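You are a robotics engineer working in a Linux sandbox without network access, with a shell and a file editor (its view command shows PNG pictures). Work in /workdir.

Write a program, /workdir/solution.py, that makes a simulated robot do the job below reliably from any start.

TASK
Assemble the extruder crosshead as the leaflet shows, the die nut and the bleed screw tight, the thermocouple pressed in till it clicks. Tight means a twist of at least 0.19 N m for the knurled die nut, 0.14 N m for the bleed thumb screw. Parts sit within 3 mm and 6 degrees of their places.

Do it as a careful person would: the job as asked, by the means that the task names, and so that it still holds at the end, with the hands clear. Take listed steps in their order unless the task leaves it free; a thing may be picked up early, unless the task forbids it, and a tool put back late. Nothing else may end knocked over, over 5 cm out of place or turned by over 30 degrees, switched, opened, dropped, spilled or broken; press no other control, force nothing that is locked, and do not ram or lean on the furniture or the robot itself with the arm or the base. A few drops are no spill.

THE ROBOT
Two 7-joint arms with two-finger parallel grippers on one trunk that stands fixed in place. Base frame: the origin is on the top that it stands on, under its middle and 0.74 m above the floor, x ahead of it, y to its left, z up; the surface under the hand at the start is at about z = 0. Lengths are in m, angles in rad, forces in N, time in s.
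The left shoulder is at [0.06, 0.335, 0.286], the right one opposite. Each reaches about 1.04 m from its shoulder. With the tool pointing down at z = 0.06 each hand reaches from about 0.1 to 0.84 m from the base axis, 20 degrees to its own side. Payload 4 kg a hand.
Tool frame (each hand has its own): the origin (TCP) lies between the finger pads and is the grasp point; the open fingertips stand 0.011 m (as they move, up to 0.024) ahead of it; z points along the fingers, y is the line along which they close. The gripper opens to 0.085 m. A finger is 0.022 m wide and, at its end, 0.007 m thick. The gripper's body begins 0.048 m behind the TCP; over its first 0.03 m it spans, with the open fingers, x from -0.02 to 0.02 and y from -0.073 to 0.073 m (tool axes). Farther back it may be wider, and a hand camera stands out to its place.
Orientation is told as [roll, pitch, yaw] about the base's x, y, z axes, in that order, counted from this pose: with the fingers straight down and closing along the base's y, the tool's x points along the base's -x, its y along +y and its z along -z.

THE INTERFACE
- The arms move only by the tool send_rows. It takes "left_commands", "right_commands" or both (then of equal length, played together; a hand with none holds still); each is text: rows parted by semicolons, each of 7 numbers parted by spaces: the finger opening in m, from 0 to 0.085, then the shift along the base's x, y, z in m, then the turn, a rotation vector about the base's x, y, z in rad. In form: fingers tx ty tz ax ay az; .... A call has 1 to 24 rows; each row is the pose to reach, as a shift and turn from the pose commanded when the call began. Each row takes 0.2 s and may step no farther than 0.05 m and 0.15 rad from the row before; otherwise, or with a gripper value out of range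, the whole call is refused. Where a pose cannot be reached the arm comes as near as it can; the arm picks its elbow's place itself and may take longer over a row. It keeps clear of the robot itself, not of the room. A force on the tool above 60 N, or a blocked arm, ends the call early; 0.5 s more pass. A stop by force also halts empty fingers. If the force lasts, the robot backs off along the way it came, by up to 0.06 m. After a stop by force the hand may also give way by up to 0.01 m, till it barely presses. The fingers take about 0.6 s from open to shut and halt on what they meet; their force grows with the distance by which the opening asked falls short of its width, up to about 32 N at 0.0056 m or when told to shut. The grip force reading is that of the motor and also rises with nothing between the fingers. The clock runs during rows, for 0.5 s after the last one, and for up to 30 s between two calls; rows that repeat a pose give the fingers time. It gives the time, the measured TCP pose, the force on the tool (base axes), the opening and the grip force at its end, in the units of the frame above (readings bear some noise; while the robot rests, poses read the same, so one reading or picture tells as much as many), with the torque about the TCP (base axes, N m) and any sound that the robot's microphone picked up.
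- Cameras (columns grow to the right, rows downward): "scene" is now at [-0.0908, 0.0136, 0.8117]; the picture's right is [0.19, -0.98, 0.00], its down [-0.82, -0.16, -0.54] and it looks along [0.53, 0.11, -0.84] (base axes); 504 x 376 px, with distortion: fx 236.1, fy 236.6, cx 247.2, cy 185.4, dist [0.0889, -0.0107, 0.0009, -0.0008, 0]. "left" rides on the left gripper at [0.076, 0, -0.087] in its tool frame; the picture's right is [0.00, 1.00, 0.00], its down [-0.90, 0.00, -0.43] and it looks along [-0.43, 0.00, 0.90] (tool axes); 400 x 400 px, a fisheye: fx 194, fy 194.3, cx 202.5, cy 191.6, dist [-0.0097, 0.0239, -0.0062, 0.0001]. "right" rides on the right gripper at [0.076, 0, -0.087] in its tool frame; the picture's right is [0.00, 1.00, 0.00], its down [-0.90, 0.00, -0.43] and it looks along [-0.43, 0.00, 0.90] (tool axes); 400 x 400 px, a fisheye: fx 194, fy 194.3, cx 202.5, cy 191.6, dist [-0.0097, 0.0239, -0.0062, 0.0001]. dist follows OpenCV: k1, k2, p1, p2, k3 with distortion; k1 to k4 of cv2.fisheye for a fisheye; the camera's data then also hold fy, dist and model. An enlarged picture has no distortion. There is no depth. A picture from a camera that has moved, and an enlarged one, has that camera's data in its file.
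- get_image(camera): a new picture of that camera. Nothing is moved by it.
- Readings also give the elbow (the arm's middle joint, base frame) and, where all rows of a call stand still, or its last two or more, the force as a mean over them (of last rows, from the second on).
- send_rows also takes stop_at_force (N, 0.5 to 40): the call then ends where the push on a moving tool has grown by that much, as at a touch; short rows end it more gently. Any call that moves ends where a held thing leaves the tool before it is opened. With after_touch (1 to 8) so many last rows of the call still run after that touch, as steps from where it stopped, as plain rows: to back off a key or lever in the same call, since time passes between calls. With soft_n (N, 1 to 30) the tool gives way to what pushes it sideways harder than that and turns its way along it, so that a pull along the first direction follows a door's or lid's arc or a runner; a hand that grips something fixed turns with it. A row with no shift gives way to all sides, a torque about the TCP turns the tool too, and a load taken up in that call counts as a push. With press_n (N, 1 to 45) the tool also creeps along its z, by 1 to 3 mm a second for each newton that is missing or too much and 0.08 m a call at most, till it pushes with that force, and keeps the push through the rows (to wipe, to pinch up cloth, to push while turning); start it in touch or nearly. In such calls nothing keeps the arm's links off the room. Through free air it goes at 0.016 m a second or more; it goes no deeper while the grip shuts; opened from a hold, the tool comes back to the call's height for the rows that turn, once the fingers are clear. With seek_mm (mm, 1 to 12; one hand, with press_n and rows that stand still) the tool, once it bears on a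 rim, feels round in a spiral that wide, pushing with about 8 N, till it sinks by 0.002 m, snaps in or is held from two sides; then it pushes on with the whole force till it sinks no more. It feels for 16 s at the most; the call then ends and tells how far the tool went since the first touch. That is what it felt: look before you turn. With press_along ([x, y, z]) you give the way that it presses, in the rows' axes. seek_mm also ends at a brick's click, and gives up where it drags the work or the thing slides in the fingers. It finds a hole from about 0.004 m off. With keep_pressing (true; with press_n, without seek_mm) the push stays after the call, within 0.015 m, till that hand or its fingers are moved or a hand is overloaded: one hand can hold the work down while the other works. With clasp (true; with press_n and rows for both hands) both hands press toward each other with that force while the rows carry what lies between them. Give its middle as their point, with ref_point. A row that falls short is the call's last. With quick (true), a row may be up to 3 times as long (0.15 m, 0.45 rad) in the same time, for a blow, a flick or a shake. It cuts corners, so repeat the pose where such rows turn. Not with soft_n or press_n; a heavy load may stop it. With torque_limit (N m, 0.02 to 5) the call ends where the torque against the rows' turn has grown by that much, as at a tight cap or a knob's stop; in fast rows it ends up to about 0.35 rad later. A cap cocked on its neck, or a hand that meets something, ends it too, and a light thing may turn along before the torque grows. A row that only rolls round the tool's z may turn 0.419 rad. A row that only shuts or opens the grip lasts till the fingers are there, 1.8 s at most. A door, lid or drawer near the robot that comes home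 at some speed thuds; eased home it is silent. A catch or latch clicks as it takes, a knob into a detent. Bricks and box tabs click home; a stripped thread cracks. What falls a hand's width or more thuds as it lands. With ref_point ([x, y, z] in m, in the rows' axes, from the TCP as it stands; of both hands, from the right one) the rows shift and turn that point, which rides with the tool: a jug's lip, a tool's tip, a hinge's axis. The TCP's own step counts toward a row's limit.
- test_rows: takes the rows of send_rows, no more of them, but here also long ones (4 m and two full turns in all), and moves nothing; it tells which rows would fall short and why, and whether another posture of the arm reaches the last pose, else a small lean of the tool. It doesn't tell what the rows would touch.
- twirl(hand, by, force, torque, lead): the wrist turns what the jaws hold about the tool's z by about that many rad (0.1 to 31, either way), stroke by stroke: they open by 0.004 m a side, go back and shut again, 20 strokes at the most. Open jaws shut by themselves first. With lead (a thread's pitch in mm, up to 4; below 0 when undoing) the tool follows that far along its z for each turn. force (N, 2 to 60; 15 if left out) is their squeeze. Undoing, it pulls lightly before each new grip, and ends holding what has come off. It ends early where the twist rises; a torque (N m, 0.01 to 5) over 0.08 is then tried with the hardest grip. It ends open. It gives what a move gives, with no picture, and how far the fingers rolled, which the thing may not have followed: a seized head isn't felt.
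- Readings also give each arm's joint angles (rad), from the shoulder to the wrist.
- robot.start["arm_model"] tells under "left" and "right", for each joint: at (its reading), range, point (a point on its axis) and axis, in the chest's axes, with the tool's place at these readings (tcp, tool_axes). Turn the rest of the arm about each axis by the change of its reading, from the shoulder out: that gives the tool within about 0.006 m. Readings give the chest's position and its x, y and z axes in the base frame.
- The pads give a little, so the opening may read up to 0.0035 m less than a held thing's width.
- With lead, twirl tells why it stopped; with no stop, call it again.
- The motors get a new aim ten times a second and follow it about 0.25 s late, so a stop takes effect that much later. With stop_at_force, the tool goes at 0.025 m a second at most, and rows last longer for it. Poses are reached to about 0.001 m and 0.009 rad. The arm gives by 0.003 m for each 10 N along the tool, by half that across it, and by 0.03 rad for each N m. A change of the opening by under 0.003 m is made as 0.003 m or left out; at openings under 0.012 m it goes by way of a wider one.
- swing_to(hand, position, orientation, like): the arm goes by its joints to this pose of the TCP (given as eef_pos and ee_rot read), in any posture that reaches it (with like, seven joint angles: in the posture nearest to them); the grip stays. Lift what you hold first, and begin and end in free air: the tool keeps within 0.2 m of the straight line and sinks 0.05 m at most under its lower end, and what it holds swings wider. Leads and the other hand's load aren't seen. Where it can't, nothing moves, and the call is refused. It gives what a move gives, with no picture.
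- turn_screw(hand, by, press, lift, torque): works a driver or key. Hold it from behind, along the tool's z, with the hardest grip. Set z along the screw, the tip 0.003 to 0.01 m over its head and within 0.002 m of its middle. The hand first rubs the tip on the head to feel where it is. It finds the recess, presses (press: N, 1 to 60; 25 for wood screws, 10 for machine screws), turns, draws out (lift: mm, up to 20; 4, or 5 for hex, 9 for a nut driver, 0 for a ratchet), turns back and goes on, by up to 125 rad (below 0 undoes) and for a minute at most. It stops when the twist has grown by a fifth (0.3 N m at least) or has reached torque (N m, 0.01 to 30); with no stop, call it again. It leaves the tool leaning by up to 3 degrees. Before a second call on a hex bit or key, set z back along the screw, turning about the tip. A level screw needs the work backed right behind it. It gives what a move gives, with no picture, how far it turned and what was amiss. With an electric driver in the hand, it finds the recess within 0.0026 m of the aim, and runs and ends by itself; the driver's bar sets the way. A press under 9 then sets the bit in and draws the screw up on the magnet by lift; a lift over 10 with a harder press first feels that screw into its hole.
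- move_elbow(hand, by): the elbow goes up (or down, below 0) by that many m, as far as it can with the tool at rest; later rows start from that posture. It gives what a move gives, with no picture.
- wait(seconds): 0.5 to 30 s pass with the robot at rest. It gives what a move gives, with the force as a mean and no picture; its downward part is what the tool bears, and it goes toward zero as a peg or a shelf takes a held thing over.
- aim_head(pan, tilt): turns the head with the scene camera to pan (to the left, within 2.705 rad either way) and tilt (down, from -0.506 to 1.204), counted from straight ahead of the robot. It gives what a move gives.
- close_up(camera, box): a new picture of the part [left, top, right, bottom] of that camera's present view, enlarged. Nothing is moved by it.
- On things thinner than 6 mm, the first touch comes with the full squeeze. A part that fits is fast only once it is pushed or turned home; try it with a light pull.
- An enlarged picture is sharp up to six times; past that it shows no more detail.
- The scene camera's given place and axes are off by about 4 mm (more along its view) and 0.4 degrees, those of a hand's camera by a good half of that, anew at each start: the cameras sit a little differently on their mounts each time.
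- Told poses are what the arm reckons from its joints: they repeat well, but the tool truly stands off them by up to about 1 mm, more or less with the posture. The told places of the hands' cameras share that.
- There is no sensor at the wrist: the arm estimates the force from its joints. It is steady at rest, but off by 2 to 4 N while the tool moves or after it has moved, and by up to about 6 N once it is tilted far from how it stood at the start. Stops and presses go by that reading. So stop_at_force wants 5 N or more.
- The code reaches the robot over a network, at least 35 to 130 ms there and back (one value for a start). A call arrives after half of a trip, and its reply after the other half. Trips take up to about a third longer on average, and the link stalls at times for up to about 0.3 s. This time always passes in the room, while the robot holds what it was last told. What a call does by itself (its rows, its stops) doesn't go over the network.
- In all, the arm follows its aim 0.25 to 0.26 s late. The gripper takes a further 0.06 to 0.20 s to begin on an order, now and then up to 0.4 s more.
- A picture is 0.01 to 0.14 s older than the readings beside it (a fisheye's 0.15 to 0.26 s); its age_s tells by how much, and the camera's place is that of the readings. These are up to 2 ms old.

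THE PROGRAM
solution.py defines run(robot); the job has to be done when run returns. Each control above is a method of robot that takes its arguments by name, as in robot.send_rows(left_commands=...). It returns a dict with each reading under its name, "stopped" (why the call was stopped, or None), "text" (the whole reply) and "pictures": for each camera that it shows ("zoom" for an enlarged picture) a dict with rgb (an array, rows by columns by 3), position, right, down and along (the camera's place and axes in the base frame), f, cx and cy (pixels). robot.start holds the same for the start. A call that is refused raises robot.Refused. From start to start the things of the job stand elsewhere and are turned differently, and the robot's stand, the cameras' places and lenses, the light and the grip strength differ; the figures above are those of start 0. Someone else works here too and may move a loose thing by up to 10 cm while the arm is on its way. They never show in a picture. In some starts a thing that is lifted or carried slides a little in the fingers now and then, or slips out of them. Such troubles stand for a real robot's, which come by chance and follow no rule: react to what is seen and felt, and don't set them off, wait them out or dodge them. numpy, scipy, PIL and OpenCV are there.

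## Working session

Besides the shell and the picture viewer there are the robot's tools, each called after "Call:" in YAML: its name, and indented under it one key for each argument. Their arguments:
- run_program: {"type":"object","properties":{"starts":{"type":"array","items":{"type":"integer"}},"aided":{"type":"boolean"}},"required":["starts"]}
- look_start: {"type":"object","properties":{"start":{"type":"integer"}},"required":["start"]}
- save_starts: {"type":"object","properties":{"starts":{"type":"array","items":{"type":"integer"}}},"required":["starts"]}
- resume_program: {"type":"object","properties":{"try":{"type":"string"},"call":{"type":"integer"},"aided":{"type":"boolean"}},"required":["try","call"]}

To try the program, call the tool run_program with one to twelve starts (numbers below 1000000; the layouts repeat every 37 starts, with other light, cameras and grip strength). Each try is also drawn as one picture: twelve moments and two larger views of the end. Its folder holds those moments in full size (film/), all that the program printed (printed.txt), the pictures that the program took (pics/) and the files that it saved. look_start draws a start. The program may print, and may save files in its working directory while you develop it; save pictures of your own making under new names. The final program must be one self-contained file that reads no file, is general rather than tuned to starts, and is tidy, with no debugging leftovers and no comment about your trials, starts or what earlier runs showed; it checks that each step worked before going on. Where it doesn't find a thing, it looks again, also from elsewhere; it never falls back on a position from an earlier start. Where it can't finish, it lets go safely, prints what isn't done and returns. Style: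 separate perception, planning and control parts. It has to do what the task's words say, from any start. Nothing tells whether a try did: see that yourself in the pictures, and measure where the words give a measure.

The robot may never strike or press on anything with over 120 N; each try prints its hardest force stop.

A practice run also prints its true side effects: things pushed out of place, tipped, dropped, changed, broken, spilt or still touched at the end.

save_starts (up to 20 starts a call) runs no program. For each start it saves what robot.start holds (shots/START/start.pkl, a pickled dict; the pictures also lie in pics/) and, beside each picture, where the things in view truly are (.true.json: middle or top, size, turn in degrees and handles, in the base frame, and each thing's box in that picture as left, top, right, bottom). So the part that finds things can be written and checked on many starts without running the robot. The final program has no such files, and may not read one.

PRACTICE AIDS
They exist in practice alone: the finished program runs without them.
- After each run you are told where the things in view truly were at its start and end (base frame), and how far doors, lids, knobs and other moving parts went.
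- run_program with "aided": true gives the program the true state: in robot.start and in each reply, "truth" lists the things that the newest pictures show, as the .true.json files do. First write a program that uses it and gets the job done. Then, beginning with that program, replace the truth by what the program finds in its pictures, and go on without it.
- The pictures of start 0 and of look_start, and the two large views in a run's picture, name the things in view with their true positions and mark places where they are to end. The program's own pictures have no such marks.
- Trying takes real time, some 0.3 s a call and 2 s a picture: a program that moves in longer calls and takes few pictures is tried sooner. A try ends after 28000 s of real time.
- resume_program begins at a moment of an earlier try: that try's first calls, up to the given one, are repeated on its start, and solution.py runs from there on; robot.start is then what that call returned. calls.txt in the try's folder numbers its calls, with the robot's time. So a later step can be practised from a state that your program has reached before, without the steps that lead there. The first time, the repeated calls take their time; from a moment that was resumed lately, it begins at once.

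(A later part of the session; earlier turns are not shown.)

Call:
run_program:
  starts: [37,38,39,41,116,43,44,55,66,56,54,87]
  aided: true

```text
start 37: the program ran to its end; ended at 1099 s after 496 calls; force stops 0; side effects: none; picture: runs/018_start37/film.png
truly, at the start (base frame, m): cartridge heater middle [0.715, -0.029, 0.033], turned 92.0 degrees; cartridge heater middle [0.629, -0.115, 0.033], turned -79.0 degrees; cartridge heater middle [0.795, 0.188, 0.033], turned 115.0 degrees; cartridge heater middle [0.446, -0.015, 0.033], turned 71.0 degrees; screen slide middle [0.705, 0.204, 0.032], turned 119.0 degrees; flow cartridge middle [0.244, 0.252, 0.034], turned -163.0 degrees; guide tip middle [0.585, -0.051, 0.02], turned 128.0 degrees; die cup middle [0.337, -0.038, 0.017], turned -130.0 degrees; extrusion die middle [0.417, 0.226, 0.009], turned 160.0 degrees; thrust ring middle [0.157, -0.013, 0.005], turned 102.0 degrees; knurled die nut middle [0.563, 0.181, 0.032], turned -54.0 degrees; yellow thermocouple middle [0.669, 0.139, 0.008], turned 51.0 degrees; bleed thumb screw middle [0.492, -0.09, 0.016], turned -47.0 degrees; leaflet middle [0.53, -0.258, 0.133], turned -174.0 degrees
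truly, at the end (base frame, m): cartridge heater middle [0.575, 0.015, 0.059], turned 92.0 degrees; cartridge heater middle [0.505, 0.086, 0.059], turned -61.0 degrees; cartridge heater middle [0.505, 0.015, 0.059], turned 119.0 degrees; cartridge heater middle [0.575, 0.085, 0.059], turned 86.0 degrees; screen slide middle [0.644, 0.05, 0.054], turned 180.0 degrees; flow cartridge middle [0.54, 0.051, 0.06], turned 167.0 degrees; die cup middle [0.54, 0.051, 0.099], turned -129.0 degrees; extrusion die middle [0.54, 0.051, 0.119], turned 145.0 degrees; thrust ring middle [0.539, 0.051, 0.121], turned 178.0 degrees; knurled die nut middle [0.54, 0.05, 0.101], turned -68.0 degrees; yellow thermocouple middle [0.608, 0.05, 0.07], turned 56.0 degrees; bleed thumb screw middle [0.458, 0.05, 0.059], turned -38.0 degrees
#168 Fitting the thermocouple: the left arm was stopped on its way: stopped (left hand): the held thing left the tool; the commanded pose is now the measured one.
#200 Fitting the thermocouple: the part has slipped out of the fingers.
#384 Fitting the extrusion die: the extrusion die lies otherwise than it seemed from afar.
cpu 159s mem 215MB

start 38: the program ran to its end; ended at 971 s after 420 calls; force stops 0; side effects: none; picture: runs/018_start38/film.png
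truly, at the start (base frame, m): cartridge heater middle [0.345, 0.536, 0.033], turned -55.0 degrees; cartridge heater middle [0.327, 0.43, 0.033], turned 83.0 degrees; cartridge heater middle [0.44, 0.126, 0.033], turned 160.0 degrees; cartridge heater middle [0.486, 0.28, 0.033], turned 0.0 degrees; screen slide middle [0.566, 0.226, 0.032], turned 41.0 degrees; flow cartridge middle [0.283, 0.298, 0.034], turned -77.0 degrees; guide tip middle [0.449, 0.177, 0.02], turned -88.0 degrees; die cup middle [0.255, 0.05, 0.017], turned 56.0 degrees; extrusion die middle [0.05, -0.072, 0.009], turned 164.0 degrees; thrust ring middle [0.364, 0.059, 0.005], turned -18.0 degrees; knurled die nut middle [0.257, -0.078, 0.032], turned -155.0 degrees; yellow thermocouple middle [0.563, 0.597, 0.008], turned -24.0 degrees; bleed thumb screw middle [0.608, 0.276, 0.016], turned -56.0 degrees; leaflet middle [0.64, 0.071, 0.133], turned -129.0 degrees
truly, at the end (base frame, m): cartridge heater middle [0.347, 0.156, 0.059], turned -145.0 degrees; cartridge heater middle [0.297, 0.205, 0.059], turned 68.0 degrees; cartridge heater middle [0.347, 0.255, 0.059], turned -171.0 degrees; cartridge heater middle [0.396, 0.205, 0.059], turned -15.0 degrees; screen slide middle [0.42, 0.278, 0.054], turned 45.0 degrees; flow cartridge middle [0.346, 0.205, 0.06], turned -91.0 degrees; guide tip middle [0.346, 0.205, 0.095], turned -73.0 degrees; die cup middle [0.347, 0.205, 0.099], turned 56.0 degrees; extrusion die middle [0.347, 0.205, 0.119], turned -105.0 degrees; thrust ring middle [0.347, 0.205, 0.121], turned -4.0 degrees; knurled die nut middle [0.346, 0.205, 0.101], turned -109.0 degrees; yellow thermocouple middle [0.395, 0.253, 0.07], turned 41.0 degrees; bleed thumb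 screw middle [0.289, 0.147, 0.059], turned -85.0 degrees
cpu 132s mem 207MB

start 39: the program ran to its end; ended at 1197 s after 586 calls; force stops 0; side effects: none; picture: runs/018_start39/film.png
truly, at the start (base frame, m): cartridge heater middle [0.425, 0.274, 0.033], turned -18.0 degrees; cartridge heater middle [0.303, 0.082, 0.033], turned -129.0 degrees; cartridge heater middle [0.147, 0.352, 0.033], turned 116.0 degrees; cartridge heater middle [0.371, -0.101, 0.033], turned 50.0 degrees; screen slide middle [0.378, 0.141, 0.032], turned 89.0 degrees; flow cartridge middle [0.126, 0.046, 0.034], turned -96.0 degrees; guide tip middle [0.412, -0.045, 0.02], turned 172.0 degrees; die cup middle [0.14, -0.255, 0.017], turned 51.0 degrees; extrusion die middle [0.433, -0.222, 0.009], turned 88.0 degrees; thrust ring middle [0.226, -0.253, 0.005], turned -113.0 degrees; knurled die nut middle [0.305, -0.232, 0.032], turned 149.0 degrees; yellow thermocouple middle [0.113, -0.031, 0.008], turned 31.0 degrees; bleed thumb screw middle [0.134, -0.089, 0.016], turned -173.0 degrees; leaflet middle [0.56, 0.021, 0.133], turned -89.0 degrees
truly, at the end (base frame, m): cartridge heater middle [0.215, -0.096, 0.059], turned -78.0 degrees; cartridge heater middle [0.215, -0.025, 0.059], turned -159.0 degrees; cartridge heater middle [0.284, -0.095, 0.059], turned 131.0 degrees; cartridge heater middle [0.285, -0.025, 0.059], turned 64.0 degrees; screen slide middle [0.25, 0.044, 0.054], turned 90.0 degrees; flow cartridge middle [0.25, -0.06, 0.06], turned -81.0 degrees; guide tip middle [0.25, -0.06, 0.095], turned 157.0 degrees; die cup middle [0.25, -0.06, 0.099], turned 66.0 degrees; extrusion die middle [0.25, -0.06, 0.119], turned 132.0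 degrees; thrust ring middle [0.25, -0.061, 0.121], turned -83.0 degrees; knurled die nut middle [0.25, -0.06, 0.101], turned 152.0 degrees; yellow thermocouple middle [0.25, 0.008, 0.07], turned -29.0 degrees; bleed thumb screw middle [0.25, -0.142, 0.059], turned -158.0 degrees
#272 Fitting the thermocouple: the thermocouple does not go in.
#493 Fitting the thrust ring: the left arm was stopped on its way: stopped (left hand): the held thing left the tool; the commanded pose is now the measured one.
cpu 157s mem 210MB

start 41: the program ran to its end; ended at 1051 s after 450 calls; force stops 0; side effects: none; picture: runs/018_start41/film.png
truly, at the start (base frame, m): cartridge heater middle [0.7, -0.046, 0.033], turned -79.0 degrees; cartridge heater middle [0.61, -0.113, 0.033], turned 5.0 degrees; cartridge heater middle [0.874, 0.172, 0.033], turned 157.0 degrees; cartridge heater middle [0.485, 0.22, 0.033], turned -75.0 degrees; screen slide middle [0.773, -0.214, 0.032], turned 1.0 degrees; flow cartridge middle [0.362, -0.029, 0.034], turned 161.0 degrees; guide tip middle [0.653, 0.232, 0.02], turned 137.0 degrees; die cup middle [0.217, 0.272, 0.017], turned 1.0 degrees; extrusion die middle [0.268, 0.054, 0.009], turned -49.0 degrees; thrust ring middle [0.334, 0.068, 0.005], turned 162.0 degrees; knurled die nut middle [0.224, 0.135, 0.032], turned -113.0 degrees; yellow thermocouple middle [0.809, -0.116, 0.008], turned 49.0 degrees; bleed thumb screw middle [0.502, 0.152, 0.016], turned -161.0 degrees; leaflet middle [0.487, -0.255, 0.133], turned 175.0 degrees
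truly, at the end (base frame, m): cartridge heater middle [0.575, 0.015, 0.059], turned -64.0 degrees; cartridge heater middle [0.575, 0.085, 0.059], turned 35.0 degrees; cartridge heater middle [0.505, 0.016, 0.059], turned 172.0 degrees; cartridge heater middle [0.505, 0.086, 0.059], turned -89.0 degrees; screen slide middle [0.644, 0.051, 0.054], turned 0.0 degrees; flow cartridge middle [0.54, 0.05, 0.06], turned 147.0 degrees; guide tip middle [0.54, 0.05, 0.095], turned 123.0 degrees; die cup middle [0.54, 0.051, 0.099], turned -44.0 degrees; extrusion die middle [0.541, 0.051, 0.119], turned -79.0 degrees; thrust ring middle [0.541, 0.051, 0.121], turned 148.0 degrees; knurled die nut middle [0.54, 0.05, 0.101], turned -143.0 degrees; yellow thermocouple middle [0.608, 0.05, 0.07], turned 165.0 degrees; bleed thumb screw middle [0.458, 0.05, 0.059], turned -159.0 degrees
cpu 132s mem 204MB

start 116: the program ran to its end; ended at 999 s after 431 calls; force stops 0; side effects: none; picture: runs/018_start116/film.png
truly, at the start (base frame, m): cartridge heater middle [0.135, 0.073, 0.033], turned -20.0 degrees; cartridge heater middle [0.365, 0.204, 0.033], turned 65.0 degrees; cartridge heater middle [0.085, 0.15, 0.033], turned -135.0 degrees; cartridge heater middle [0.065, 0.105, 0.033], turned 33.0 degrees; screen slide middle [0.386, 0.005, 0.032], turned -6.0 degrees; flow cartridge middle [0.149, -0.228, 0.034], turned -97.0 degrees; guide tip middle [0.146, 0.217, 0.02], turned -40.0 degrees; die cup middle [0.289, -0.281, 0.017], turned -91.0 degrees; extrusion die middle [0.265, -0.229, 0.009], turned 153.0 degrees; thrust ring middle [0.053, -0.205, 0.005], turned -162.0 degrees; knurled die nut middle [0.377, -0.232, 0.032], turned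 -89.0 degrees; yellow thermocouple middle [0.342, 0.304, 0.008], turned -114.0 degrees; bleed thumb screw middle [0.383, -0.072, 0.016], turned 92.0 degrees; leaflet middle [0.539, 0.063, 0.133], turned -95.0 degrees
truly, at the end (base frame, m): cartridge heater middle [0.215, -0.025, 0.059], turned -35.0 degrees; cartridge heater middle [0.285, -0.095, 0.059], turned 50.0 degrees; cartridge heater middle [0.215, -0.096, 0.059], turned -165.0 degrees; cartridge heater middle [0.285, -0.025, 0.059], turned 18.0 degrees; screen slide middle [0.25, 0.044, 0.054], turned 90.0 degrees; flow cartridge middle [0.25, -0.06, 0.06], turned -53.0 degrees; guide tip middle [0.25, -0.06, 0.095], turned -70.0 degrees; die cup middle [0.25, -0.06, 0.099], turned -76.0 degrees; extrusion die middle [0.25, -0.06, 0.119], turned 153.0 degrees; thrust ring middle [0.25, -0.059, 0.121], turned -133.0 degrees; knurled die nut middle [0.25, -0.06, 0.101], turned -88.0 degrees; yellow thermocouple middle [0.25, 0.008, 0.07], turned -36.0 degrees; bleed thumb screw middle [0.25, -0.142, 0.059], turned 62.0 degrees
cpu 121s mem 207MB

start 43: the program ran to its end; ended at 1240 s after 733 calls; force stops 0; side effects: none; picture: runs/018_start43/film.png
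truly, at the start (base frame, m): cartridge heater middle [0.047, 0.137, 0.033], turned 113.0 degrees; cartridge heater middle [0.035, 0.414, 0.033], turned -92.0 degrees; cartridge heater middle [0.211, 0.262, 0.033], turned -34.0 degrees; cartridge heater middle [0.323, 0.14, 0.033], turned -85.0 degrees; screen slide middle [0.271, 0.533, 0.032], turned -17.0 degrees; flow cartridge middle [0.155, -0.264, 0.034], turned 111.0 degrees; guide tip middle [0.324, 0.233, 0.02], turned -118.0 degrees; die cup middle [-0.008, -0.216, 0.017], turned -171.0 degrees; extrusion die middle [0.197, -0.113, 0.009], turned -74.0 degrees; thrust ring middle [0.13, -0.148, 0.005], turned 158.0 degrees; knurled die nut middle [0.23, -0.189, 0.032], turned -172.0 degrees; yellow thermocouple middle [0.107, 0.158, 0.008], turned -151.0 degrees; bleed thumb screw middle [0.304, 0.273, 0.016], turned 93.0 degrees; leaflet middle [0.485, 0.032, 0.133], turned -97.0 degrees
truly, at the end (base frame, m): cartridge heater middle [0.165, 0.055, 0.059], turned 98.0 degrees; cartridge heater middle [0.236, 0.055, 0.059], turned -138.0 degrees; cartridge heater middle [0.235, 0.125, 0.059], turned -49.0 degrees; cartridge heater middle [0.165, 0.125, 0.059], turned -70.0 degrees; screen slide middle [0.2, 0.194, 0.054], turned -90.0 degrees; flow cartridge middle [0.155, -0.264, 0.034], turned 111.0 degrees; guide tip middle [0.324, 0.233, 0.02], turned -118.0 degrees; die cup middle [-0.008, -0.216, 0.017], turned -171.0 degrees; extrusion die middle [0.197, -0.113, 0.009], turned -74.0 degrees; thrust ring middle [0.13, -0.148, 0.005], turned 158.0 degrees; knurled die nut middle [0.23, -0.189, 0.032], turned -172.0 degrees; yellow thermocouple middle [0.387, 0.096, 0.008], turned -166.0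 degrees; bleed thumb screw middle [0.304, 0.273, 0.016], turned 93.0 degrees
#208 Fitting the thermocouple: the left arm was stopped on its way: stopped (left hand): the held thing left the tool; the commanded pose is now the measured one.
#249 Fitting the thermocouple: no way was found to grip it where it seems to lie.
#286 Fitting the thermocouple: no way was found to grip it where it seems to lie.
#323 Fitting the thermocouple: no way was found to grip it where it seems to lie.
#360 Fitting the thermocouple: no way was found to grip it where it seems to lie.
#397 Fitting the thermocouple: no way was found to grip it where it seems to lie.
#434 Fitting the thermocouple: no way was found to grip it where it seems to lie.
#471 Fitting the thermocouple: no way was found to grip it where it seems to lie.
#508 Fitting the thermocouple: no way was found to grip it where it seems to lie.
#545 Fitting the thermocouple: no way was found to grip it where it seems to lie.
#583 Fitting the thermocouple: no way was found to grip it where it seems to lie.
#620 Fitting the thermocouple: no way was found to grip it where it seems to lie.
#657 Fitting the thermocouple: no way was found to grip it where it seems to lie.
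#694 Fitting the thermocouple: no way was found to grip it where it seems to lie.
#731 Fitting the thermocouple: no way was found to grip it where it seems to lie.
#731 Stopped: the thermocouple could not be fitted. Not done: thermocouple, bleed screw, flow cartridge, guide tip, die cup, extrusion die, thrust ring, die nut.
cpu 397s mem 212MB

start 44: the program ran to its end; ended at 1044 s after 467 calls; force stops 0; side effects: none; picture: runs/018_start44/film.png
truly, at the start (base frame, m): cartridge heater middle [0.617, 0.125, 0.033], turned 143.0 degrees; cartridge heater middle [0.874, -0.064, 0.033], turned 89.0 degrees; cartridge heater middle [0.497, -0.119, 0.033], turned -103.0 degrees; cartridge heater middle [0.724, 0.215, 0.033], turned 138.0 degrees; screen slide middle [0.771, -0.05, 0.032], turned -83.0 degrees; flow cartridge middle [0.561, 0.124, 0.034], turned -38.0 degrees; guide tip middle [0.69, -0.114, 0.02], turned -109.0 degrees; die cup middle [0.462, -0.036, 0.017], turned -80.0 degrees; extrusion die middle [0.356, 0.166, 0.009], turned 35.0 degrees; thrust ring middle [0.39, 0.001, 0.005], turned -169.0 degrees; knurled die nut middle [0.285, 0.207, 0.032], turned 114.0 degrees; yellow thermocouple middle [0.817, 0.23, 0.008], turned -27.0 degrees; bleed thumb screw middle [0.643, -0.072, 0.016], turned -14.0 degrees; leaflet middle [0.587, -0.244, 0.133], turned -179.0 degrees
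truly, at the end (base frame, m): cartridge heater middle [0.575, 0.085, 0.059], turned 142.0 degrees; cartridge heater middle [0.504, 0.015, 0.059], turned 164.0 degrees; cartridge heater middle [0.575, 0.015, 0.059], turned -103.0 degrees; cartridge heater middle [0.505, 0.085, 0.059], turned 108.0 degrees; screen slide middle [0.644, 0.051, 0.054], turned 0.0 degrees; flow cartridge middle [0.54, 0.05, 0.06], turned -38.0 degrees; guide tip middle [0.541, 0.05, 0.095], turned -94.0 degrees; die cup middle [0.54, 0.05, 0.099], turned -80.0 degrees; extrusion die middle [0.54, 0.051, 0.119], turned 19.0 degrees; thrust ring middle [0.54, 0.051, 0.121], turned -168.0 degrees; knurled die nut middle [0.54, 0.05, 0.101], turned 80.0 degrees; yellow thermocouple middle [0.608, 0.05, 0.07], turned 135.0 degrees; bleed thumb screw middle [0.458, 0.05, 0.059], turned 32.0 degrees
#361 Fitting the thrust ring: the part has slipped out of the fingers.
#394 Fitting the die nut: the right arm was stopped on its way: stopped (right hand): the held thing left the tool; the commanded pose is now the measured one.
cpu 150s mem 203MB

start 55: the program ran to its end; ended at 1268 s after 574 calls; force stops 0; side effects: none; picture: runs/018_start55/film.png
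truly, at the start (base frame, m): cartridge heater middle [0.446, 0.228, 0.033], turned 166.0 degrees; cartridge heater middle [0.419, 0.306, 0.033], turned 67.0 degrees; cartridge heater middle [0.377, 0.256, 0.033], turned -16.0 degrees; cartridge heater middle [0.36, 0.13, 0.033], turned 95.0 degrees; screen slide middle [0.311, 0.477, 0.032], turned 82.0 degrees; flow cartridge middle [0.35, 0.016, 0.034], turned 116.0 degrees; guide tip middle [0.177, 0.038, 0.02], turned 118.0 degrees; die cup middle [0.174, -0.238, 0.017], turned 50.0 degrees; extrusion die middle [0.245, -0.296, 0.009], turned -46.0 degrees; thrust ring middle [0.302, -0.189, 0.005], turned 145.0 degrees; knurled die nut middle [0.359, -0.074, 0.032], turned 64.0 degrees; yellow thermocouple middle [0.092, 0.199, 0.008], turned -149.0 degrees; bleed thumb screw middle [0.221, 0.347, 0.025], turned 145.0 degrees; leaflet middle [0.532, -0.064, 0.133], turned -92.0 degrees
truly, at the end (base frame, m): cartridge heater middle [0.215, -0.045, 0.059], turned 76.0 degrees; cartridge heater middle [0.285, -0.045, 0.059], turned 7.0 degrees; cartridge heater middle [0.285, 0.025, 0.059], turned -75.0 degrees; cartridge heater middle [0.215, 0.025, 0.059], turned 80.0 degrees; screen slide middle [0.25, 0.094, 0.054], turned 90.0 degrees; flow cartridge middle [0.25, -0.01, 0.06], turned 100.0 degrees; guide tip middle [0.25, -0.01, 0.095], turned 103.0 degrees; extrusion die middle [0.25, -0.01, 0.119], turned -30.0 degrees; thrust ring middle [0.251, -0.01, 0.121], turned 153.0 degrees; knurled die nut middle [0.25, -0.01, 0.101], turned 50.0 degrees; yellow thermocouple middle [0.25, 0.058, 0.07], turned -137.0 degrees; bleed thumb screw middle [0.25, -0.092, 0.059], turned -108.0 degrees
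#191 Fitting the bleed screw: the bleed screw lies otherwise than it seemed.
#194 Fitting the bleed screw: the bleed screw lies otherwise than it seemed from afar.
#204 Fitting the bleed screw: the fingers shut to 0.0 mm on the bleed screw.
#217 Fitting the bleed screw: the fingers shut to 0.0 mm on the bleed screw.
#370 Fitting the flow cartridge: the part has slipped out of the fingers.
#427 Fitting the die cup: the part has slipped out of the fingers.
#479 Fitting the thrust ring: the part has slipped out of the fingers.
cpu 174s mem 223MB

start 66: the program ran to its end; ended at 1521 s after 744 calls; force stops 0; side effects: none; picture: runs/018_start66/film.png
truly, at the start (base frame, m): cartridge heater middle [0.406, 0.222, 0.033], turned -118.0 degrees; cartridge heater middle [0.121, 0.066, 0.033], turned -54.0 degrees; cartridge heater middle [0.339, 0.024, 0.033], turned -83.0 degrees; cartridge heater middle [0.169, -0.112, 0.033], turned -123.0 degrees; screen slide middle [0.185, 0.421, 0.032], turned 65.0 degrees; flow cartridge middle [0.275, -0.346, 0.034], turned 170.0 degrees; guide tip middle [0.125, 0.18, 0.02], turned -85.0 degrees; die cup middle [0.174, -0.21, 0.017], turned 165.0 degrees; extrusion die middle [0.357, -0.422, 0.009], turned -102.0 degrees; thrust ring middle [0.213, -0.267, 0.005], turned 92.0 degrees; knurled die nut middle [0.041, -0.116, 0.032], turned 150.0 degrees; yellow thermocouple middle [0.205, 0.1, 0.008], turned -173.0 degrees; bleed thumb screw middle [0.17, -0.033, 0.016], turned -49.0 degrees; leaflet middle [0.528, -0.081, 0.133], turned -74.0 degrees
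truly, at the end (base frame, m): cartridge heater middle [0.285, -0.095, 0.059], turned -163.0 degrees; cartridge heater middle [0.215, -0.095, 0.059], turned -23.0 degrees; cartridge heater middle [0.285, -0.025, 0.059], turned -99.0 degrees; cartridge heater middle [0.215, -0.025, 0.059], turned -108.0 degrees; screen slide middle [0.25, 0.044, 0.054], turned -90.0 degrees; flow cartridge middle [0.25, -0.06, 0.06], turned 140.0 degrees; guide tip middle [0.25, -0.06, 0.095], turned -114.0 degrees; die cup middle [0.25, -0.06, 0.099], turned -179.0 degrees; extrusion die middle [0.25, -0.06, 0.119], turned -59.0 degrees; thrust ring middle [0.251, -0.061, 0.121], turned 151.0 degrees; knurled die nut middle [0.25, -0.06, 0.101], turned 179.0 degrees; yellow thermocouple middle [0.25, 0.008, 0.07], turned -32.0 degrees; bleed thumb screw middle [0.25, -0.142, 0.059], turned 12.0 degrees
#385 Fitting the extrusion die: it does not sit in its place.
#388 Fitting the extrusion die: the extrusion die is no longer where it was.
#401 Fitting the extrusion die: the extrusion die is no longer where it was.
#414 Fitting the extrusion die: the extrusion die is no longer where it was.
#427 Fitting the extrusion die: the extrusion die is no longer where it was.
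#508 Fitting the thrust ring: the thrust ring does not go in.
#541 Fitting the thrust ring: the thrust ring cannot be put down as it sits in the fingers.
#643 Fitting the thrust ring: the thrust ring does not go in.
cpu 182s mem 226MB

start 56: the program ran to its end; ended at 1157 s after 494 calls; force stops 0; side effects: none; picture: runs/018_start56/film.png
truly, at the start (base frame, m): cartridge heater middle [0.664, 0.425, 0.033], turned 152.0 degrees; cartridge heater middle [0.19, 0.428, 0.033], turned -83.0 degrees; cartridge heater middle [0.529, 0.315, 0.033], turned 75.0 degrees; cartridge heater middle [0.315, 0.066, 0.033], turned 65.0 degrees; screen slide middle [0.451, 0.488, 0.032], turned -76.0 degrees; flow cartridge middle [0.257, 0.056, 0.034], turned 57.0 degrees; guide tip middle [0.289, 0.094, 0.02], turned -128.0 degrees; die cup middle [0.118, -0.169, 0.017], turned 16.0 degrees; extrusion die middle [0.207, 0.281, 0.009], turned 13.0 degrees; thrust ring middle [0.031, 0.124, 0.005], turned -91.0 degrees; knurled die nut middle [0.129, -0.015, 0.032], turned 51.0 degrees; yellow thermocouple middle [0.426, 0.546, 0.008], turned -162.0 degrees; bleed thumb screw middle [0.132, 0.203, 0.016], turned 160.0 degrees; leaflet middle [0.51, 0.065, 0.133], turned -134.0 degrees
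truly, at the end (base frame, m): cartridge heater middle [0.226, 0.205, 0.059], turned 2.0 degrees; cartridge heater middle [0.276, 0.155, 0.059], turned -99.0 degrees; cartridge heater middle [0.325, 0.205, 0.059], turned 60.0 degrees; cartridge heater middle [0.276, 0.254, 0.059], turned 110.0 degrees; screen slide middle [0.349, 0.278, 0.054], turned -135.0 degrees; flow cartridge middle [0.276, 0.205, 0.06], turned 56.0 degrees; guide tip middle [0.276, 0.205, 0.095], turned -128.0 degrees; extrusion die middle [0.276, 0.206, 0.119], turned -2.0 degrees; thrust ring middle [0.276, 0.206, 0.121], turned -121.0 degrees; knurled die nut middle [0.276, 0.205, 0.101], turned 40.0 degrees; yellow thermocouple middle [0.324, 0.253, 0.07], turned -121.0 degrees; bleed thumb screw middle [0.218, 0.147, 0.059], turned 148.0 degrees
#199 Fitting the thermocouple: the thermocouple is no longer where it was.
cpu 177s mem 217MB

start 54: the program ran to its end; ended at 1347 s after 601 calls; force stops 0; side effects: none; picture: runs/018_start54/film.png
truly, at the start (base frame, m): cartridge heater middle [0.33, 0.164, 0.033], turned 86.0 degrees; cartridge heater middle [0.141, 0.094, 0.033], turned 160.0 degrees; cartridge heater middle [0.075, 0.245, 0.033], turned 38.0 degrees; cartridge heater middle [0.469, 0.238, 0.033], turned 31.0 degrees; screen slide middle [0.319, 0.224, 0.032], turned 62.0 degrees; flow cartridge middle [0.254, -0.28, 0.034], turned 119.0 degrees; guide tip middle [0.176, 0.212, 0.02], turned 48.0 degrees; die cup middle [0.082, -0.184, 0.017], turned -16.0 degrees; extrusion die middle [0.191, -0.361, 0.009], turned -48.0 degrees; thrust ring middle [0.21, -0.455, 0.005], turned 52.0 degrees; knurled die nut middle [0.095, -0.105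, 0.032], turned 83.0 degrees; yellow thermocouple middle [0.456, 0.301, 0.008], turned -2.0 degrees; bleed thumb screw middle [0.147, -0.033, 0.016], turned 10.0 degrees; leaflet middle [0.478, -0.031, 0.133], turned -83.0 degrees
truly, at the end (base frame, m): cartridge heater middle [0.285, -0.095, 0.059], turned 48.0 degrees; cartridge heater middle [0.215, -0.025, 0.059], turned 145.0 degrees; cartridge heater middle [0.286, -0.025, 0.059], turned 105.0 degrees; cartridge heater middle [0.215, -0.095, 0.059], turned -29.0 degrees; screen slide middle [0.25, 0.043, 0.054], turned 90.0 degrees; flow cartridge middle [0.25, -0.06, 0.06], turned 134.0 degrees; guide tip middle [0.25, -0.06, 0.095], turned 18.0 degrees; die cup middle [0.25, -0.06, 0.099], turned 102.0 degrees; extrusion die middle [0.25, -0.06, 0.119], turned -47.0 degrees; thrust ring middle [0.251, -0.059, 0.121], turned 98.0 degrees; knurled die nut middle [0.25, -0.06, 0.101], turned 115.0 degrees; yellow thermocouple middle [0.25, 0.008, 0.07], turned 76.0 degrees; bleed thumb screw middle [0.25, -0.142, 0.059], turned 33.0 degrees
#148 Fitting the cartridge heater: the right arm was stopped on its way: stopped (right hand): the held thing left the tool; the commanded pose is now the measured one.
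#374 Fitting the die cup: the part has slipped out of the fingers.
#385 Fitting the die cup: the die cup lies otherwise than it seemed.
#398 Fitting the die cup: the left arm was stopped on its way: stopped (left hand): the held thing left the tool; the commanded pose is now the measured one.
#411 Fitting the die cup: the die cup lies otherwise than it seemed.
#448 Fitting the extrusion die: the part has slipped out of the fingers.
#458 Fitting the extrusion die: the extrusion die is not where it was thought to be.
cpu 186s mem 218MB

start 87: the program ran to its end; ended at 1183 s after 516 calls; force stops 0; side effects: none; picture: runs/018_start87/film.png
truly, at the start (base frame, m): cartridge heater middle [0.573, -0.039, 0.033], turned 169.0 degrees; cartridge heater middle [0.723, 0.113, 0.033], turned 166.0 degrees; cartridge heater middle [0.932, 0.059, 0.033], turned 149.0 degrees; cartridge heater middle [0.469, -0.09, 0.033], turned 179.0 degrees; screen slide middle [0.772, 0.204, 0.032], turned 115.0 degrees; flow cartridge middle [0.484, 0.129, 0.034], turned -52.0 degrees; guide tip middle [0.831, -0.033, 0.02], turned -42.0 degrees; die cup middle [0.41, 0.193, 0.017], turned 128.0 degrees; extrusion die middle [0.32, -0.077, 0.009], turned -15.0 degrees; thrust ring middle [0.169, 0.146, 0.005], turned 65.0 degrees; knurled die nut middle [0.327, 0.242, 0.032], turned -16.0 degrees; yellow thermocouple middle [0.85, 0.082, 0.032], turned 23.0 degrees; bleed thumb screw middle [0.684, -0.042, 0.016], turned -160.0 degrees; leaflet middle [0.576, -0.267, 0.133], turned -170.0 degrees
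truly, at the end (base frame, m): cartridge heater middle [0.575, 0.086, 0.059], turned -176.0 degrees; cartridge heater middle [0.505, 0.085, 0.059], turned 152.0 degrees; cartridge heater middle [0.505, 0.015, 0.059], turned -150.0 degrees; cartridge heater middle [0.575, 0.016, 0.059], turned 178.0 degrees; screen slide middle [0.644, 0.051, 0.054], turned -180.0 degrees; flow cartridge middle [0.54, 0.05, 0.06], turned -17.0 degrees; guide tip middle [0.54, 0.05, 0.095], turned 34.0 degrees; die cup middle [0.54, 0.05, 0.099], turned 113.0 degrees; extrusion die middle [0.54, 0.05, 0.119], turned 16.0 degrees; thrust ring middle [0.54, 0.05, 0.121], turned 20.0 degrees; knurled die nut middle [0.54, 0.05, 0.101], turned -44.0 degrees; yellow thermocouple middle [0.608, 0.05, 0.07], turned 11.0 degrees; bleed thumb screw middle [0.458, 0.05, 0.059], turned -78.0 degrees
#110 Fitting the cartridge heater: the left arm was stopped on its way: stopped (left hand): the held thing left the tool; the commanded pose is now the measured one.
#124 Fitting the cartridge heater: the cartridge heater lies otherwise than it seemed.
#312 Fitting the flow cartridge: the part has slipped out of the fingers.
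#325 Fitting the flow cartridge: the part has slipped out of the fingers.
cpu 191s mem 215MB
```

```bash
cd /workdir; grep -v "so far" runs/018_start43/log.txt | awk '/#19[0-9] /,/#290 /' | cut -c1-220 | head -150
```

```text
  #190 334.6 send_rows r {'stop_at_force': 6} [306.4   5.3  30. ] w13.5 F [-1.2 -0.5  1.6] q [ 0.57  0.74 -0.52  2.    0.73  0.54 -0.83]
      | stopped in row 3 (right hand): the force on the tool changed by as much as was asked; the commanded pose now lies on the row's line, as far along as the tool got
  #191 335.7 send_rows r  [307.5   5.8  29.9] w22.4 F [-0.8 -0.4  0.3] q [ 0.58  0.74 -0.52  1.99  0.72  0.55 -0.83]
  #192 337.9 send_rows r  [306.6   5.9 130.4] w22.4 F [-0.5 -1.6  0.6] q [ 0.45  0.56 -0.7   1.9   0.52  0.81 -0.65]
    leg 0.4s ther[320  20   8] t92 q1.00 left pitch 60 w14 lvl 40 lean 33 cost 5.2 to seat
  #193 342.0 swing_to r  [513.4 -81.1 680.9] w22.4 F [-2.9  0.4 -1. ] q [-0.    0.   -0.01 -0.01  0.01  0.   -0.01]
  #194 344.9 swing_to r  [ 309.3 -538.4  609.6] w22.4 F [-1.7 -1.8 -1. ] q [ 0.02 -0.    0.02  0.    0.   -0.   -0.  ]
  #195 347.8 swing_to l  [477.8 290.  359.9] w21.9 F [-1.2  0.6 -0.2] q [-0.01 -0.   -0.02  0.    0.01 -0.   -0.01]
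  #196 350.8 swing_to l  [300.8   0.5 129.5] w21.9 F [ 0.4  0.5 -0.7] q [ 0.01  0.    0.01 -0.   -0.    0.   -0.  ]
  #197 352.1 send_rows l  [301.3   0.7 129.8] w25.9 F [-1.  -0.6 -0.2] q [ 0.96  0.72 -0.52  1.74  0.82  1.3   0.47]
  #198 close_up {'camera': 'left', 'box': [71, 2, 337, 269]}
    update 5.4s - ['ther[320  20   8] t92 q1.00'] + ['ther[323  20   8] t92 q1.92']
    measure 0.2s ther[322  19   8] t93 q1.92 [-0.1 -1.2  2.2]/[-3.3  0.2 -0.2] sup 0.78
  #199 359.1 send_rows l  [302.4   0.1 129.6] w25.9 F [-1.4 -1.6  0. ] q [ 0.97  0.72 -0.52  1.74  0.82  1.31  0.46]
  #200 360.7 send_rows l  [303.   -0.3  73.8] w25.9 F [-0.3 -1.1  2. ] q [ 1.    0.82 -0.48  1.76  0.87  1.21  0.37]
  #201 close_up {'camera': 'left', 'box': [151, 124, 259, 232]}
    measure 0.4s ther[322  20   8] t92 q1.92 [ 0.3 -0.1 -1.2]/[ 0.5 -0.7  0. ] sup 0.74
  #202 363.5 send_rows l {'stop_at_force': 10} [302.6   0.2  30.7] w25.9 F [-2.2 -0.2  2.7] q [ 1.01  0.9  -0.44  1.78  0.93  1.13  0.32]
  #203 364.8 send_rows l  [302.5   0.2  30.7] w13.5 F [-2.2 -0.2  2.8] q [ 1.01  0.9  -0.44  1.78  0.93  1.13  0.32]
  #204 367.0 send_rows l  [302.5   0.3 129. ] w13.5 F [-2.1 -0.9 -0.7] q [ 0.96  0.72 -0.52  1.74  0.81  1.29  0.48]
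  #205 close_up {'camera': 'left', 'box': [119, 148, 290, 319]}
    measure_held 0.2s [-0.1  0.5  0. ]/[ 2.8 -0.  -0.1] sup 0.86
  #206 374.1 swing_to l  [211.1  13.9 764.9] w13.5 F [ 2.   0.8 -1.8] q [ 0.02 -0.    0.01  0.    0.01 -0.   -0.01]
  #207 376.5 swing_to l  [314.6 -27.6 362. ] w13.5 F [-0.2  0.8 -1. ] q [-0.01  0.   -0.01  0.    0.   -0.   -0.  ]
  #208 378.2 swing_to l  [280.9  60.7 209. ] w0.0 F [ 0.6  1.7 -3.5] q [ 0.13 -0.27  0.05 -0.17  0.08 -0.02  0.  ]
      | heard: thud
      | stopped (left hand): the held thing left the tool; the commanded pose is now the measured one
PRINT Fitting the thermocouple: the left arm was stopped on its way: stopped (left hand): the held thing left the tool; the commanded pose is now the measured one.
  #209 380.2 swing_to l  [294.4  55.7 210.7] w0.0 F [ 0.2  0.6 -1.1] q [-0.01  0.01 -0.02 -0.    0.01  0.   -0.01]
  #210 381.6 send_rows l  [294.8  55.6 210.4] w84.8 F [-1.5 -0.2  0.1] q [ 0.32  0.56 -0.67  1.63  0.14  1.36  2.48]
  #211 close_up {'camera': 'left', 'box': [86, 74, 321, 308]}
    update 3.3s - [] + []
  #212 387.0 swing_to l  [459.4 298.8 392. ] w84.8 F [-0.2 -0.7  0.1] q [-0.  0.  0. -0. -0.  0.  0.]
  #213 389.0 swing_to l  [309.3 538.5 609.4] w84.8 F [-0.4  0.5 -0.3] q [-0.01 -0.   -0.    0.   -0.   -0.    0.  ]
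  #214 aim_head {'pan': 0.29139658070283186, 'tilt': 1.1755338637057384}
  #215 wait {'seconds': 0.5}
  #216 get_image {'camera': 'scene'}
  #217 close_up {'camera': 'scene', 'box': [174, 154, 308, 254]}
    update 3.9s - [] + []
  #218 close_up {'camera': 'scene', 'box': [161, 102, 279, 190]}
    update 0.5s - [] + []
  #219 close_up {'camera': 'scene', 'box': [263, 161, 390, 256]}
    update 2.0s - [] + []
  #220 close_up {'camera': 'scene', 'box': [219, 114, 341, 205]}
    update 2.1s - [] + []
  #221 close_up {'camera': 'scene', 'box': [250, 217, 385, 318]}
    update 1.0s - [] + []
  #222 close_up {'camera': 'scene', 'box': [95, 189, 225, 286]}
    update 0.3s - [] + []
  #223 close_up {'camera': 'scene', 'box': [102, 86, 206, 163]}
    update 0.2s - [] + []
  #224 close_up {'camera': 'scene', 'box': [307, 113, 416, 194]}
    update 0.2s - [] + []
  #225 close_up {'camera': 'scene', 'box': [162, 211, 302, 316]}
    update 0.3s - [] + []
  #226 close_up {'camera': 'scene', 'box': [355, 161, 465, 243]}
    update 0.3s - [] + []
  #227 close_up {'camera': 'scene', 'box': [350, 272, 470, 362]}
    update 0.3s - [] + []
  #228 close_up {'camera': 'scene', 'box': [166, 55, 265, 130]}
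    update 0.2s - [] + []
  #229 close_up {'camera': 'scene', 'box': [25, 172, 135, 255]}
    update 0.2s - [] + []
  #230 close_up {'camera': 'scene', 'box': [375, 109, 471, 181]}
    update 0.1s - [] + []
  #231 close_up {'camera': 'scene', 'box': [110, 45, 200, 112]}
    update 0.1s - [] + []
  #232 close_up {'camera': 'scene', 'box': [323, 79, 419, 151]}
    update 0.1s - [] + []
  #233 410.4 swing_to l  [171.9 440.1 213.7] w84.8 F [-1.   1.3 -1.4] q [ 0.  0. -0.  0.  0.  0. -0.]
  #234 411.7 send_rows l  [172.  440.2 213.8] w84.8 F [-1.1  1.2 -1.3] q [-0.79 -0.26  0.    2.4  -0.    1.    0.8 ]
  #235 close_up {'camera': 'left', 'box': [87, 74, 321, 308]}
    update 2.1s - [] + []
  #236 417.5 swing_to l  [309.6 538.5 610.1] w84.8 F [-2.3  0.8 -1.9] q [-0.01  0.   -0.   -0.01  0.    0.01 -0.  ]
  #237 420.5 swing_to r  [ 196.  -502.1  193.9] w22.4 F [ 0.1 -1.2  0.6] q [ 0.05  0.    0.06  0.   -0.01 -0.    0.01]
  #238 421.9 send_rows r  [ 196.3 -502.8  195.1] w85.3 F [ 0.4 -0.6  0.7] q [-0.8   0.14  0.06  2.15  0.04  1.1   0.14]
  #239 close_up {'camera': 'right', 'box': [85, 75, 317, 308]}
    update 0.8s - [] + []
  #240 425.4 swing_to r  [ 358.3 -643.9  523.1] w85.3 F [-0.9 -1.8 -1. ] q [-0.02 -0.   -0.02  0.   -0.   -0.   -0.  ]
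  #241 428.3 swing_to r  [-230.  -575.9  380.1] w85.3 F [ 0.9 -1.6  0.7] q [ 0.05 -0.01  0.04  0.    0.02  0.   -0.01]
  #242 430.9 swing_to r  [-127.3 -117.5  213.8] w85.3 F [ 0.3 -1.3  0. ] q [-0.   -0.02 -0.02  0.    0.02  0.01 -0.03]
  #243 432.3 send_rows r  [-127.8 -117.6  214. ] w85.3 F [ 0.5 -1.2  0. ] q [-2.19 -0.28  1.61  2.15  0.33  0.99  0.83]
  #244 close_up {'camera': 'right', 'box': [85, 75, 318, 308]}
    update 1.6s - [] + []
  #245 436.9 swing_to r  [-210.5 -562.9  418.8] w85.3 F [ 0.3 -3.6 -0.3] q [ 0.04 -0.01  0.02 -0.    0.02  0.01 -0.02]
  #246 439.9 swing_to r  [ 310.1 -537.9  610.2] w85.3 F [-2.4 -2.5 -1.7] q [ 0.01  0.   -0.   -0.01  0.    0.   -0.01]
  #247 442.8 swing_to l  [387.7  73.5 219.8] w84.8 F [ 1.3  0.6 -1.1] q [ 0.02 -0.01  0.03  0.   -0.02 -0.    0.01]
  #248 444.2 send_rows l  [388.2  72.5 222.1] w84.8 F [-0.2 -0.2 -1.2] q [-0.1   0.46 -0.72  1.75 -0.07  1.02  1.57]
  #249 close_up {'camera': 'left', 'box': [88, 75, 321, 308]}
    update 4.3s - [] + ['ther[387  96   8] t92 q2.06']
    leg 0.1s ther[387  96   8] t92 q2.06 None
    clearing 0.3s None
PRINT Fitting the thermocouple: no way was found to grip it where it seems to lie.
  #250 452.0 swing_to l  [309.8 538.5 610.7] w84.8 F [ 0.2 -1.  -0.8] q [ 0.05  0.    0.03 -0.    0.02  0.   -0.02]
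  #251 aim_head {'pan': 0.29139658070283186, 'tilt': 1.1755338637057384}
  #252 wait {'seconds': 0.5}
  #253 get_image {'camera': 'scene'}
  #254 close_up {'camera': 'scene', 'box': [174, 154, 308, 254]}
    update 4.1s - [] + []
  #255 close_up {'camera': 'scene', 'box': [161, 102, 279, 190]}
    update 2.4s - [] + []
  #256 close_up {'camera': 'scene', 'box': [263, 161, 390, 256]}
    update 2.1s - [] + []
  #257 close_up {'camera': 'scene', 'box': [219, 114, 341, 205]}
    update 2.1s - [] + []
  #258 close_up {'camera': 'scene', 'box': [250, 217, 385, 318]}
    update 0.8s - [] + []
  #259 close_up {'camera': 'scene', 'box': [95, 189, 225, 286]}
    update 0.3s - [] + []
  #260 close_up {'camera': 'scene', 'box': [101, 86, 205, 164]}
    update 0.2s - [] + []
  #261 close_up {'camera': 'scene', 'box': [307, 113, 416, 194]}
    update 0.2s - [] + []
  #262 close_up {'camera': 'scene', 'box': [162, 211, 302, 316]}
    update 0.2s - [] + []
  #263 close_up {'camera': 'scene', 'box': [355, 161, 465, 243]}
    update 0.3s - [] + []
  #264 close_up {'camera': 'scene', 'box': [350, 272, 470, 362]}
    update 0.2s - [] + []
  #265 close_up {'camera': 'scene', 'box': [166, 55, 265, 130]}
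    update 0.2s - [] + []
  #266 close_up {'camera': 'scene', 'box': [25, 173, 135, 255]}
    update 0.1s - [] + []
  #267 close_up {'camera': 'scene', 'box': [375, 109, 471, 181]}
    update 0.2s - [] + []
  #268 close_up {'camera': 'scene', 'box': [110, 45, 200, 112]}
    update 0.1s - [] + []
  #269 close_up {'camera': 'scene', 'box': [323, 79, 419, 151]}
    update 0.1s - [] + []
  #270 474.4 swing_to l  [194.9 502.3 194.1] w84.8 F [0.2 0.1 1.3] q [-0. -0. -0.  0. -0. -0. -0.]
  #271 475.7 send_rows l  [195.1 503.5 194.6] w84.8 F [ 0.4 -0.3 -0.6] q [-0.86  0.15 -0.    2.15  0.05  1.1   0.13]
  #272 close_up {'camera': 'left', 'box': [87, 74, 321, 308]}
    update 2.0s - [] + []
  #273 480.8 swing_to l  [309.6 537.7 609.6] w84.8 F [ 0.3  0.1 -1.1] q [ 0.02 -0.    0.01  0.    0.   -0.   -0.01]
  #274 483.7 swing_to r  [ 196.5 -502.4  194.3] w85.3 F [ 0.1 -1.   1.1] q [-0.02 -0.   -0.01  0.   -0.   -0.    0.  ]
  #275 485.1 send_rows r  [ 196.2 -502.4  194.2] w85.3 F [ 0.  -0.8  0.7] q [-0.86  0.14 -0.01  2.15  0.05  1.1   0.12]
  #276 close_up {'camera': 'right', 'box': [85, 75, 318, 308]}
    update 0.7s - [] + []
  #277 488.5 swing_to r  [ 361.1 -640.8  522.2] w85.3 F [-1.2 -1.7 -0.6] q [-0.01  0.   -0.01 -0.   -0.    0.    0.  ]
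  #278 491.4 swing_to r  [-228.8 -577.1  381.4] w85.3 F [ 0.6 -0.8 -0.1] q [ 0.03 -0.    0.03 -0.    0.01  0.   -0.01]
  #279 494.2 swing_to r  [-127.1 -117.2  214.1] w85.3 F [ 0.6 -0.9  0.9] q [ 0.   -0.02 -0.02 -0.    0.02  0.01 -0.03]
  #280 495.5 send_rows r  [-127.6 -117.6  214.1] w85.3 F [ 0.4 -0.6  0.9] q [-2.19 -0.28  1.61  2.15  0.33  1.    0.83]
  #281 close_up {'camera': 'right', 'box': [85, 75, 318, 308]}
    update 2.9s - [] + []
  #282 501.3 swing_to r  [-210.  -562.6  417.7] w85.3 F [ 1.6 -1.7 -0.3] q [ 0.03 -0.01  0.01  0.    0.02 -0.   -0.02]
  #283 504.2 swing_to r  [ 310.  -538.3  609.4] w85.3 F [-0.2 -2.  -1.4] q [-0.01 -0.   -0.01  0.   -0.   -0.    0.01]
  #284 508.4 swing_to l  [419.9  27.1 213.7] w84.8 F [-0.3 -0.3 -0.2] q [ 0.  0.  0.  0.  0. -0. -0.]
  #285 509.8 send_rows l  [420.9  27.8 214.8] w84.8 F [-0.5 -1.1 -0.7] q [0.7  0.46 0.   1.57 0.   1.1  0.  ]
  #286 close_up {'camera': 'left', 'box': [88, 75, 321, 308]}
    update 4.2s - [] + ['ther[388  96   8] t92 q2.11']
```

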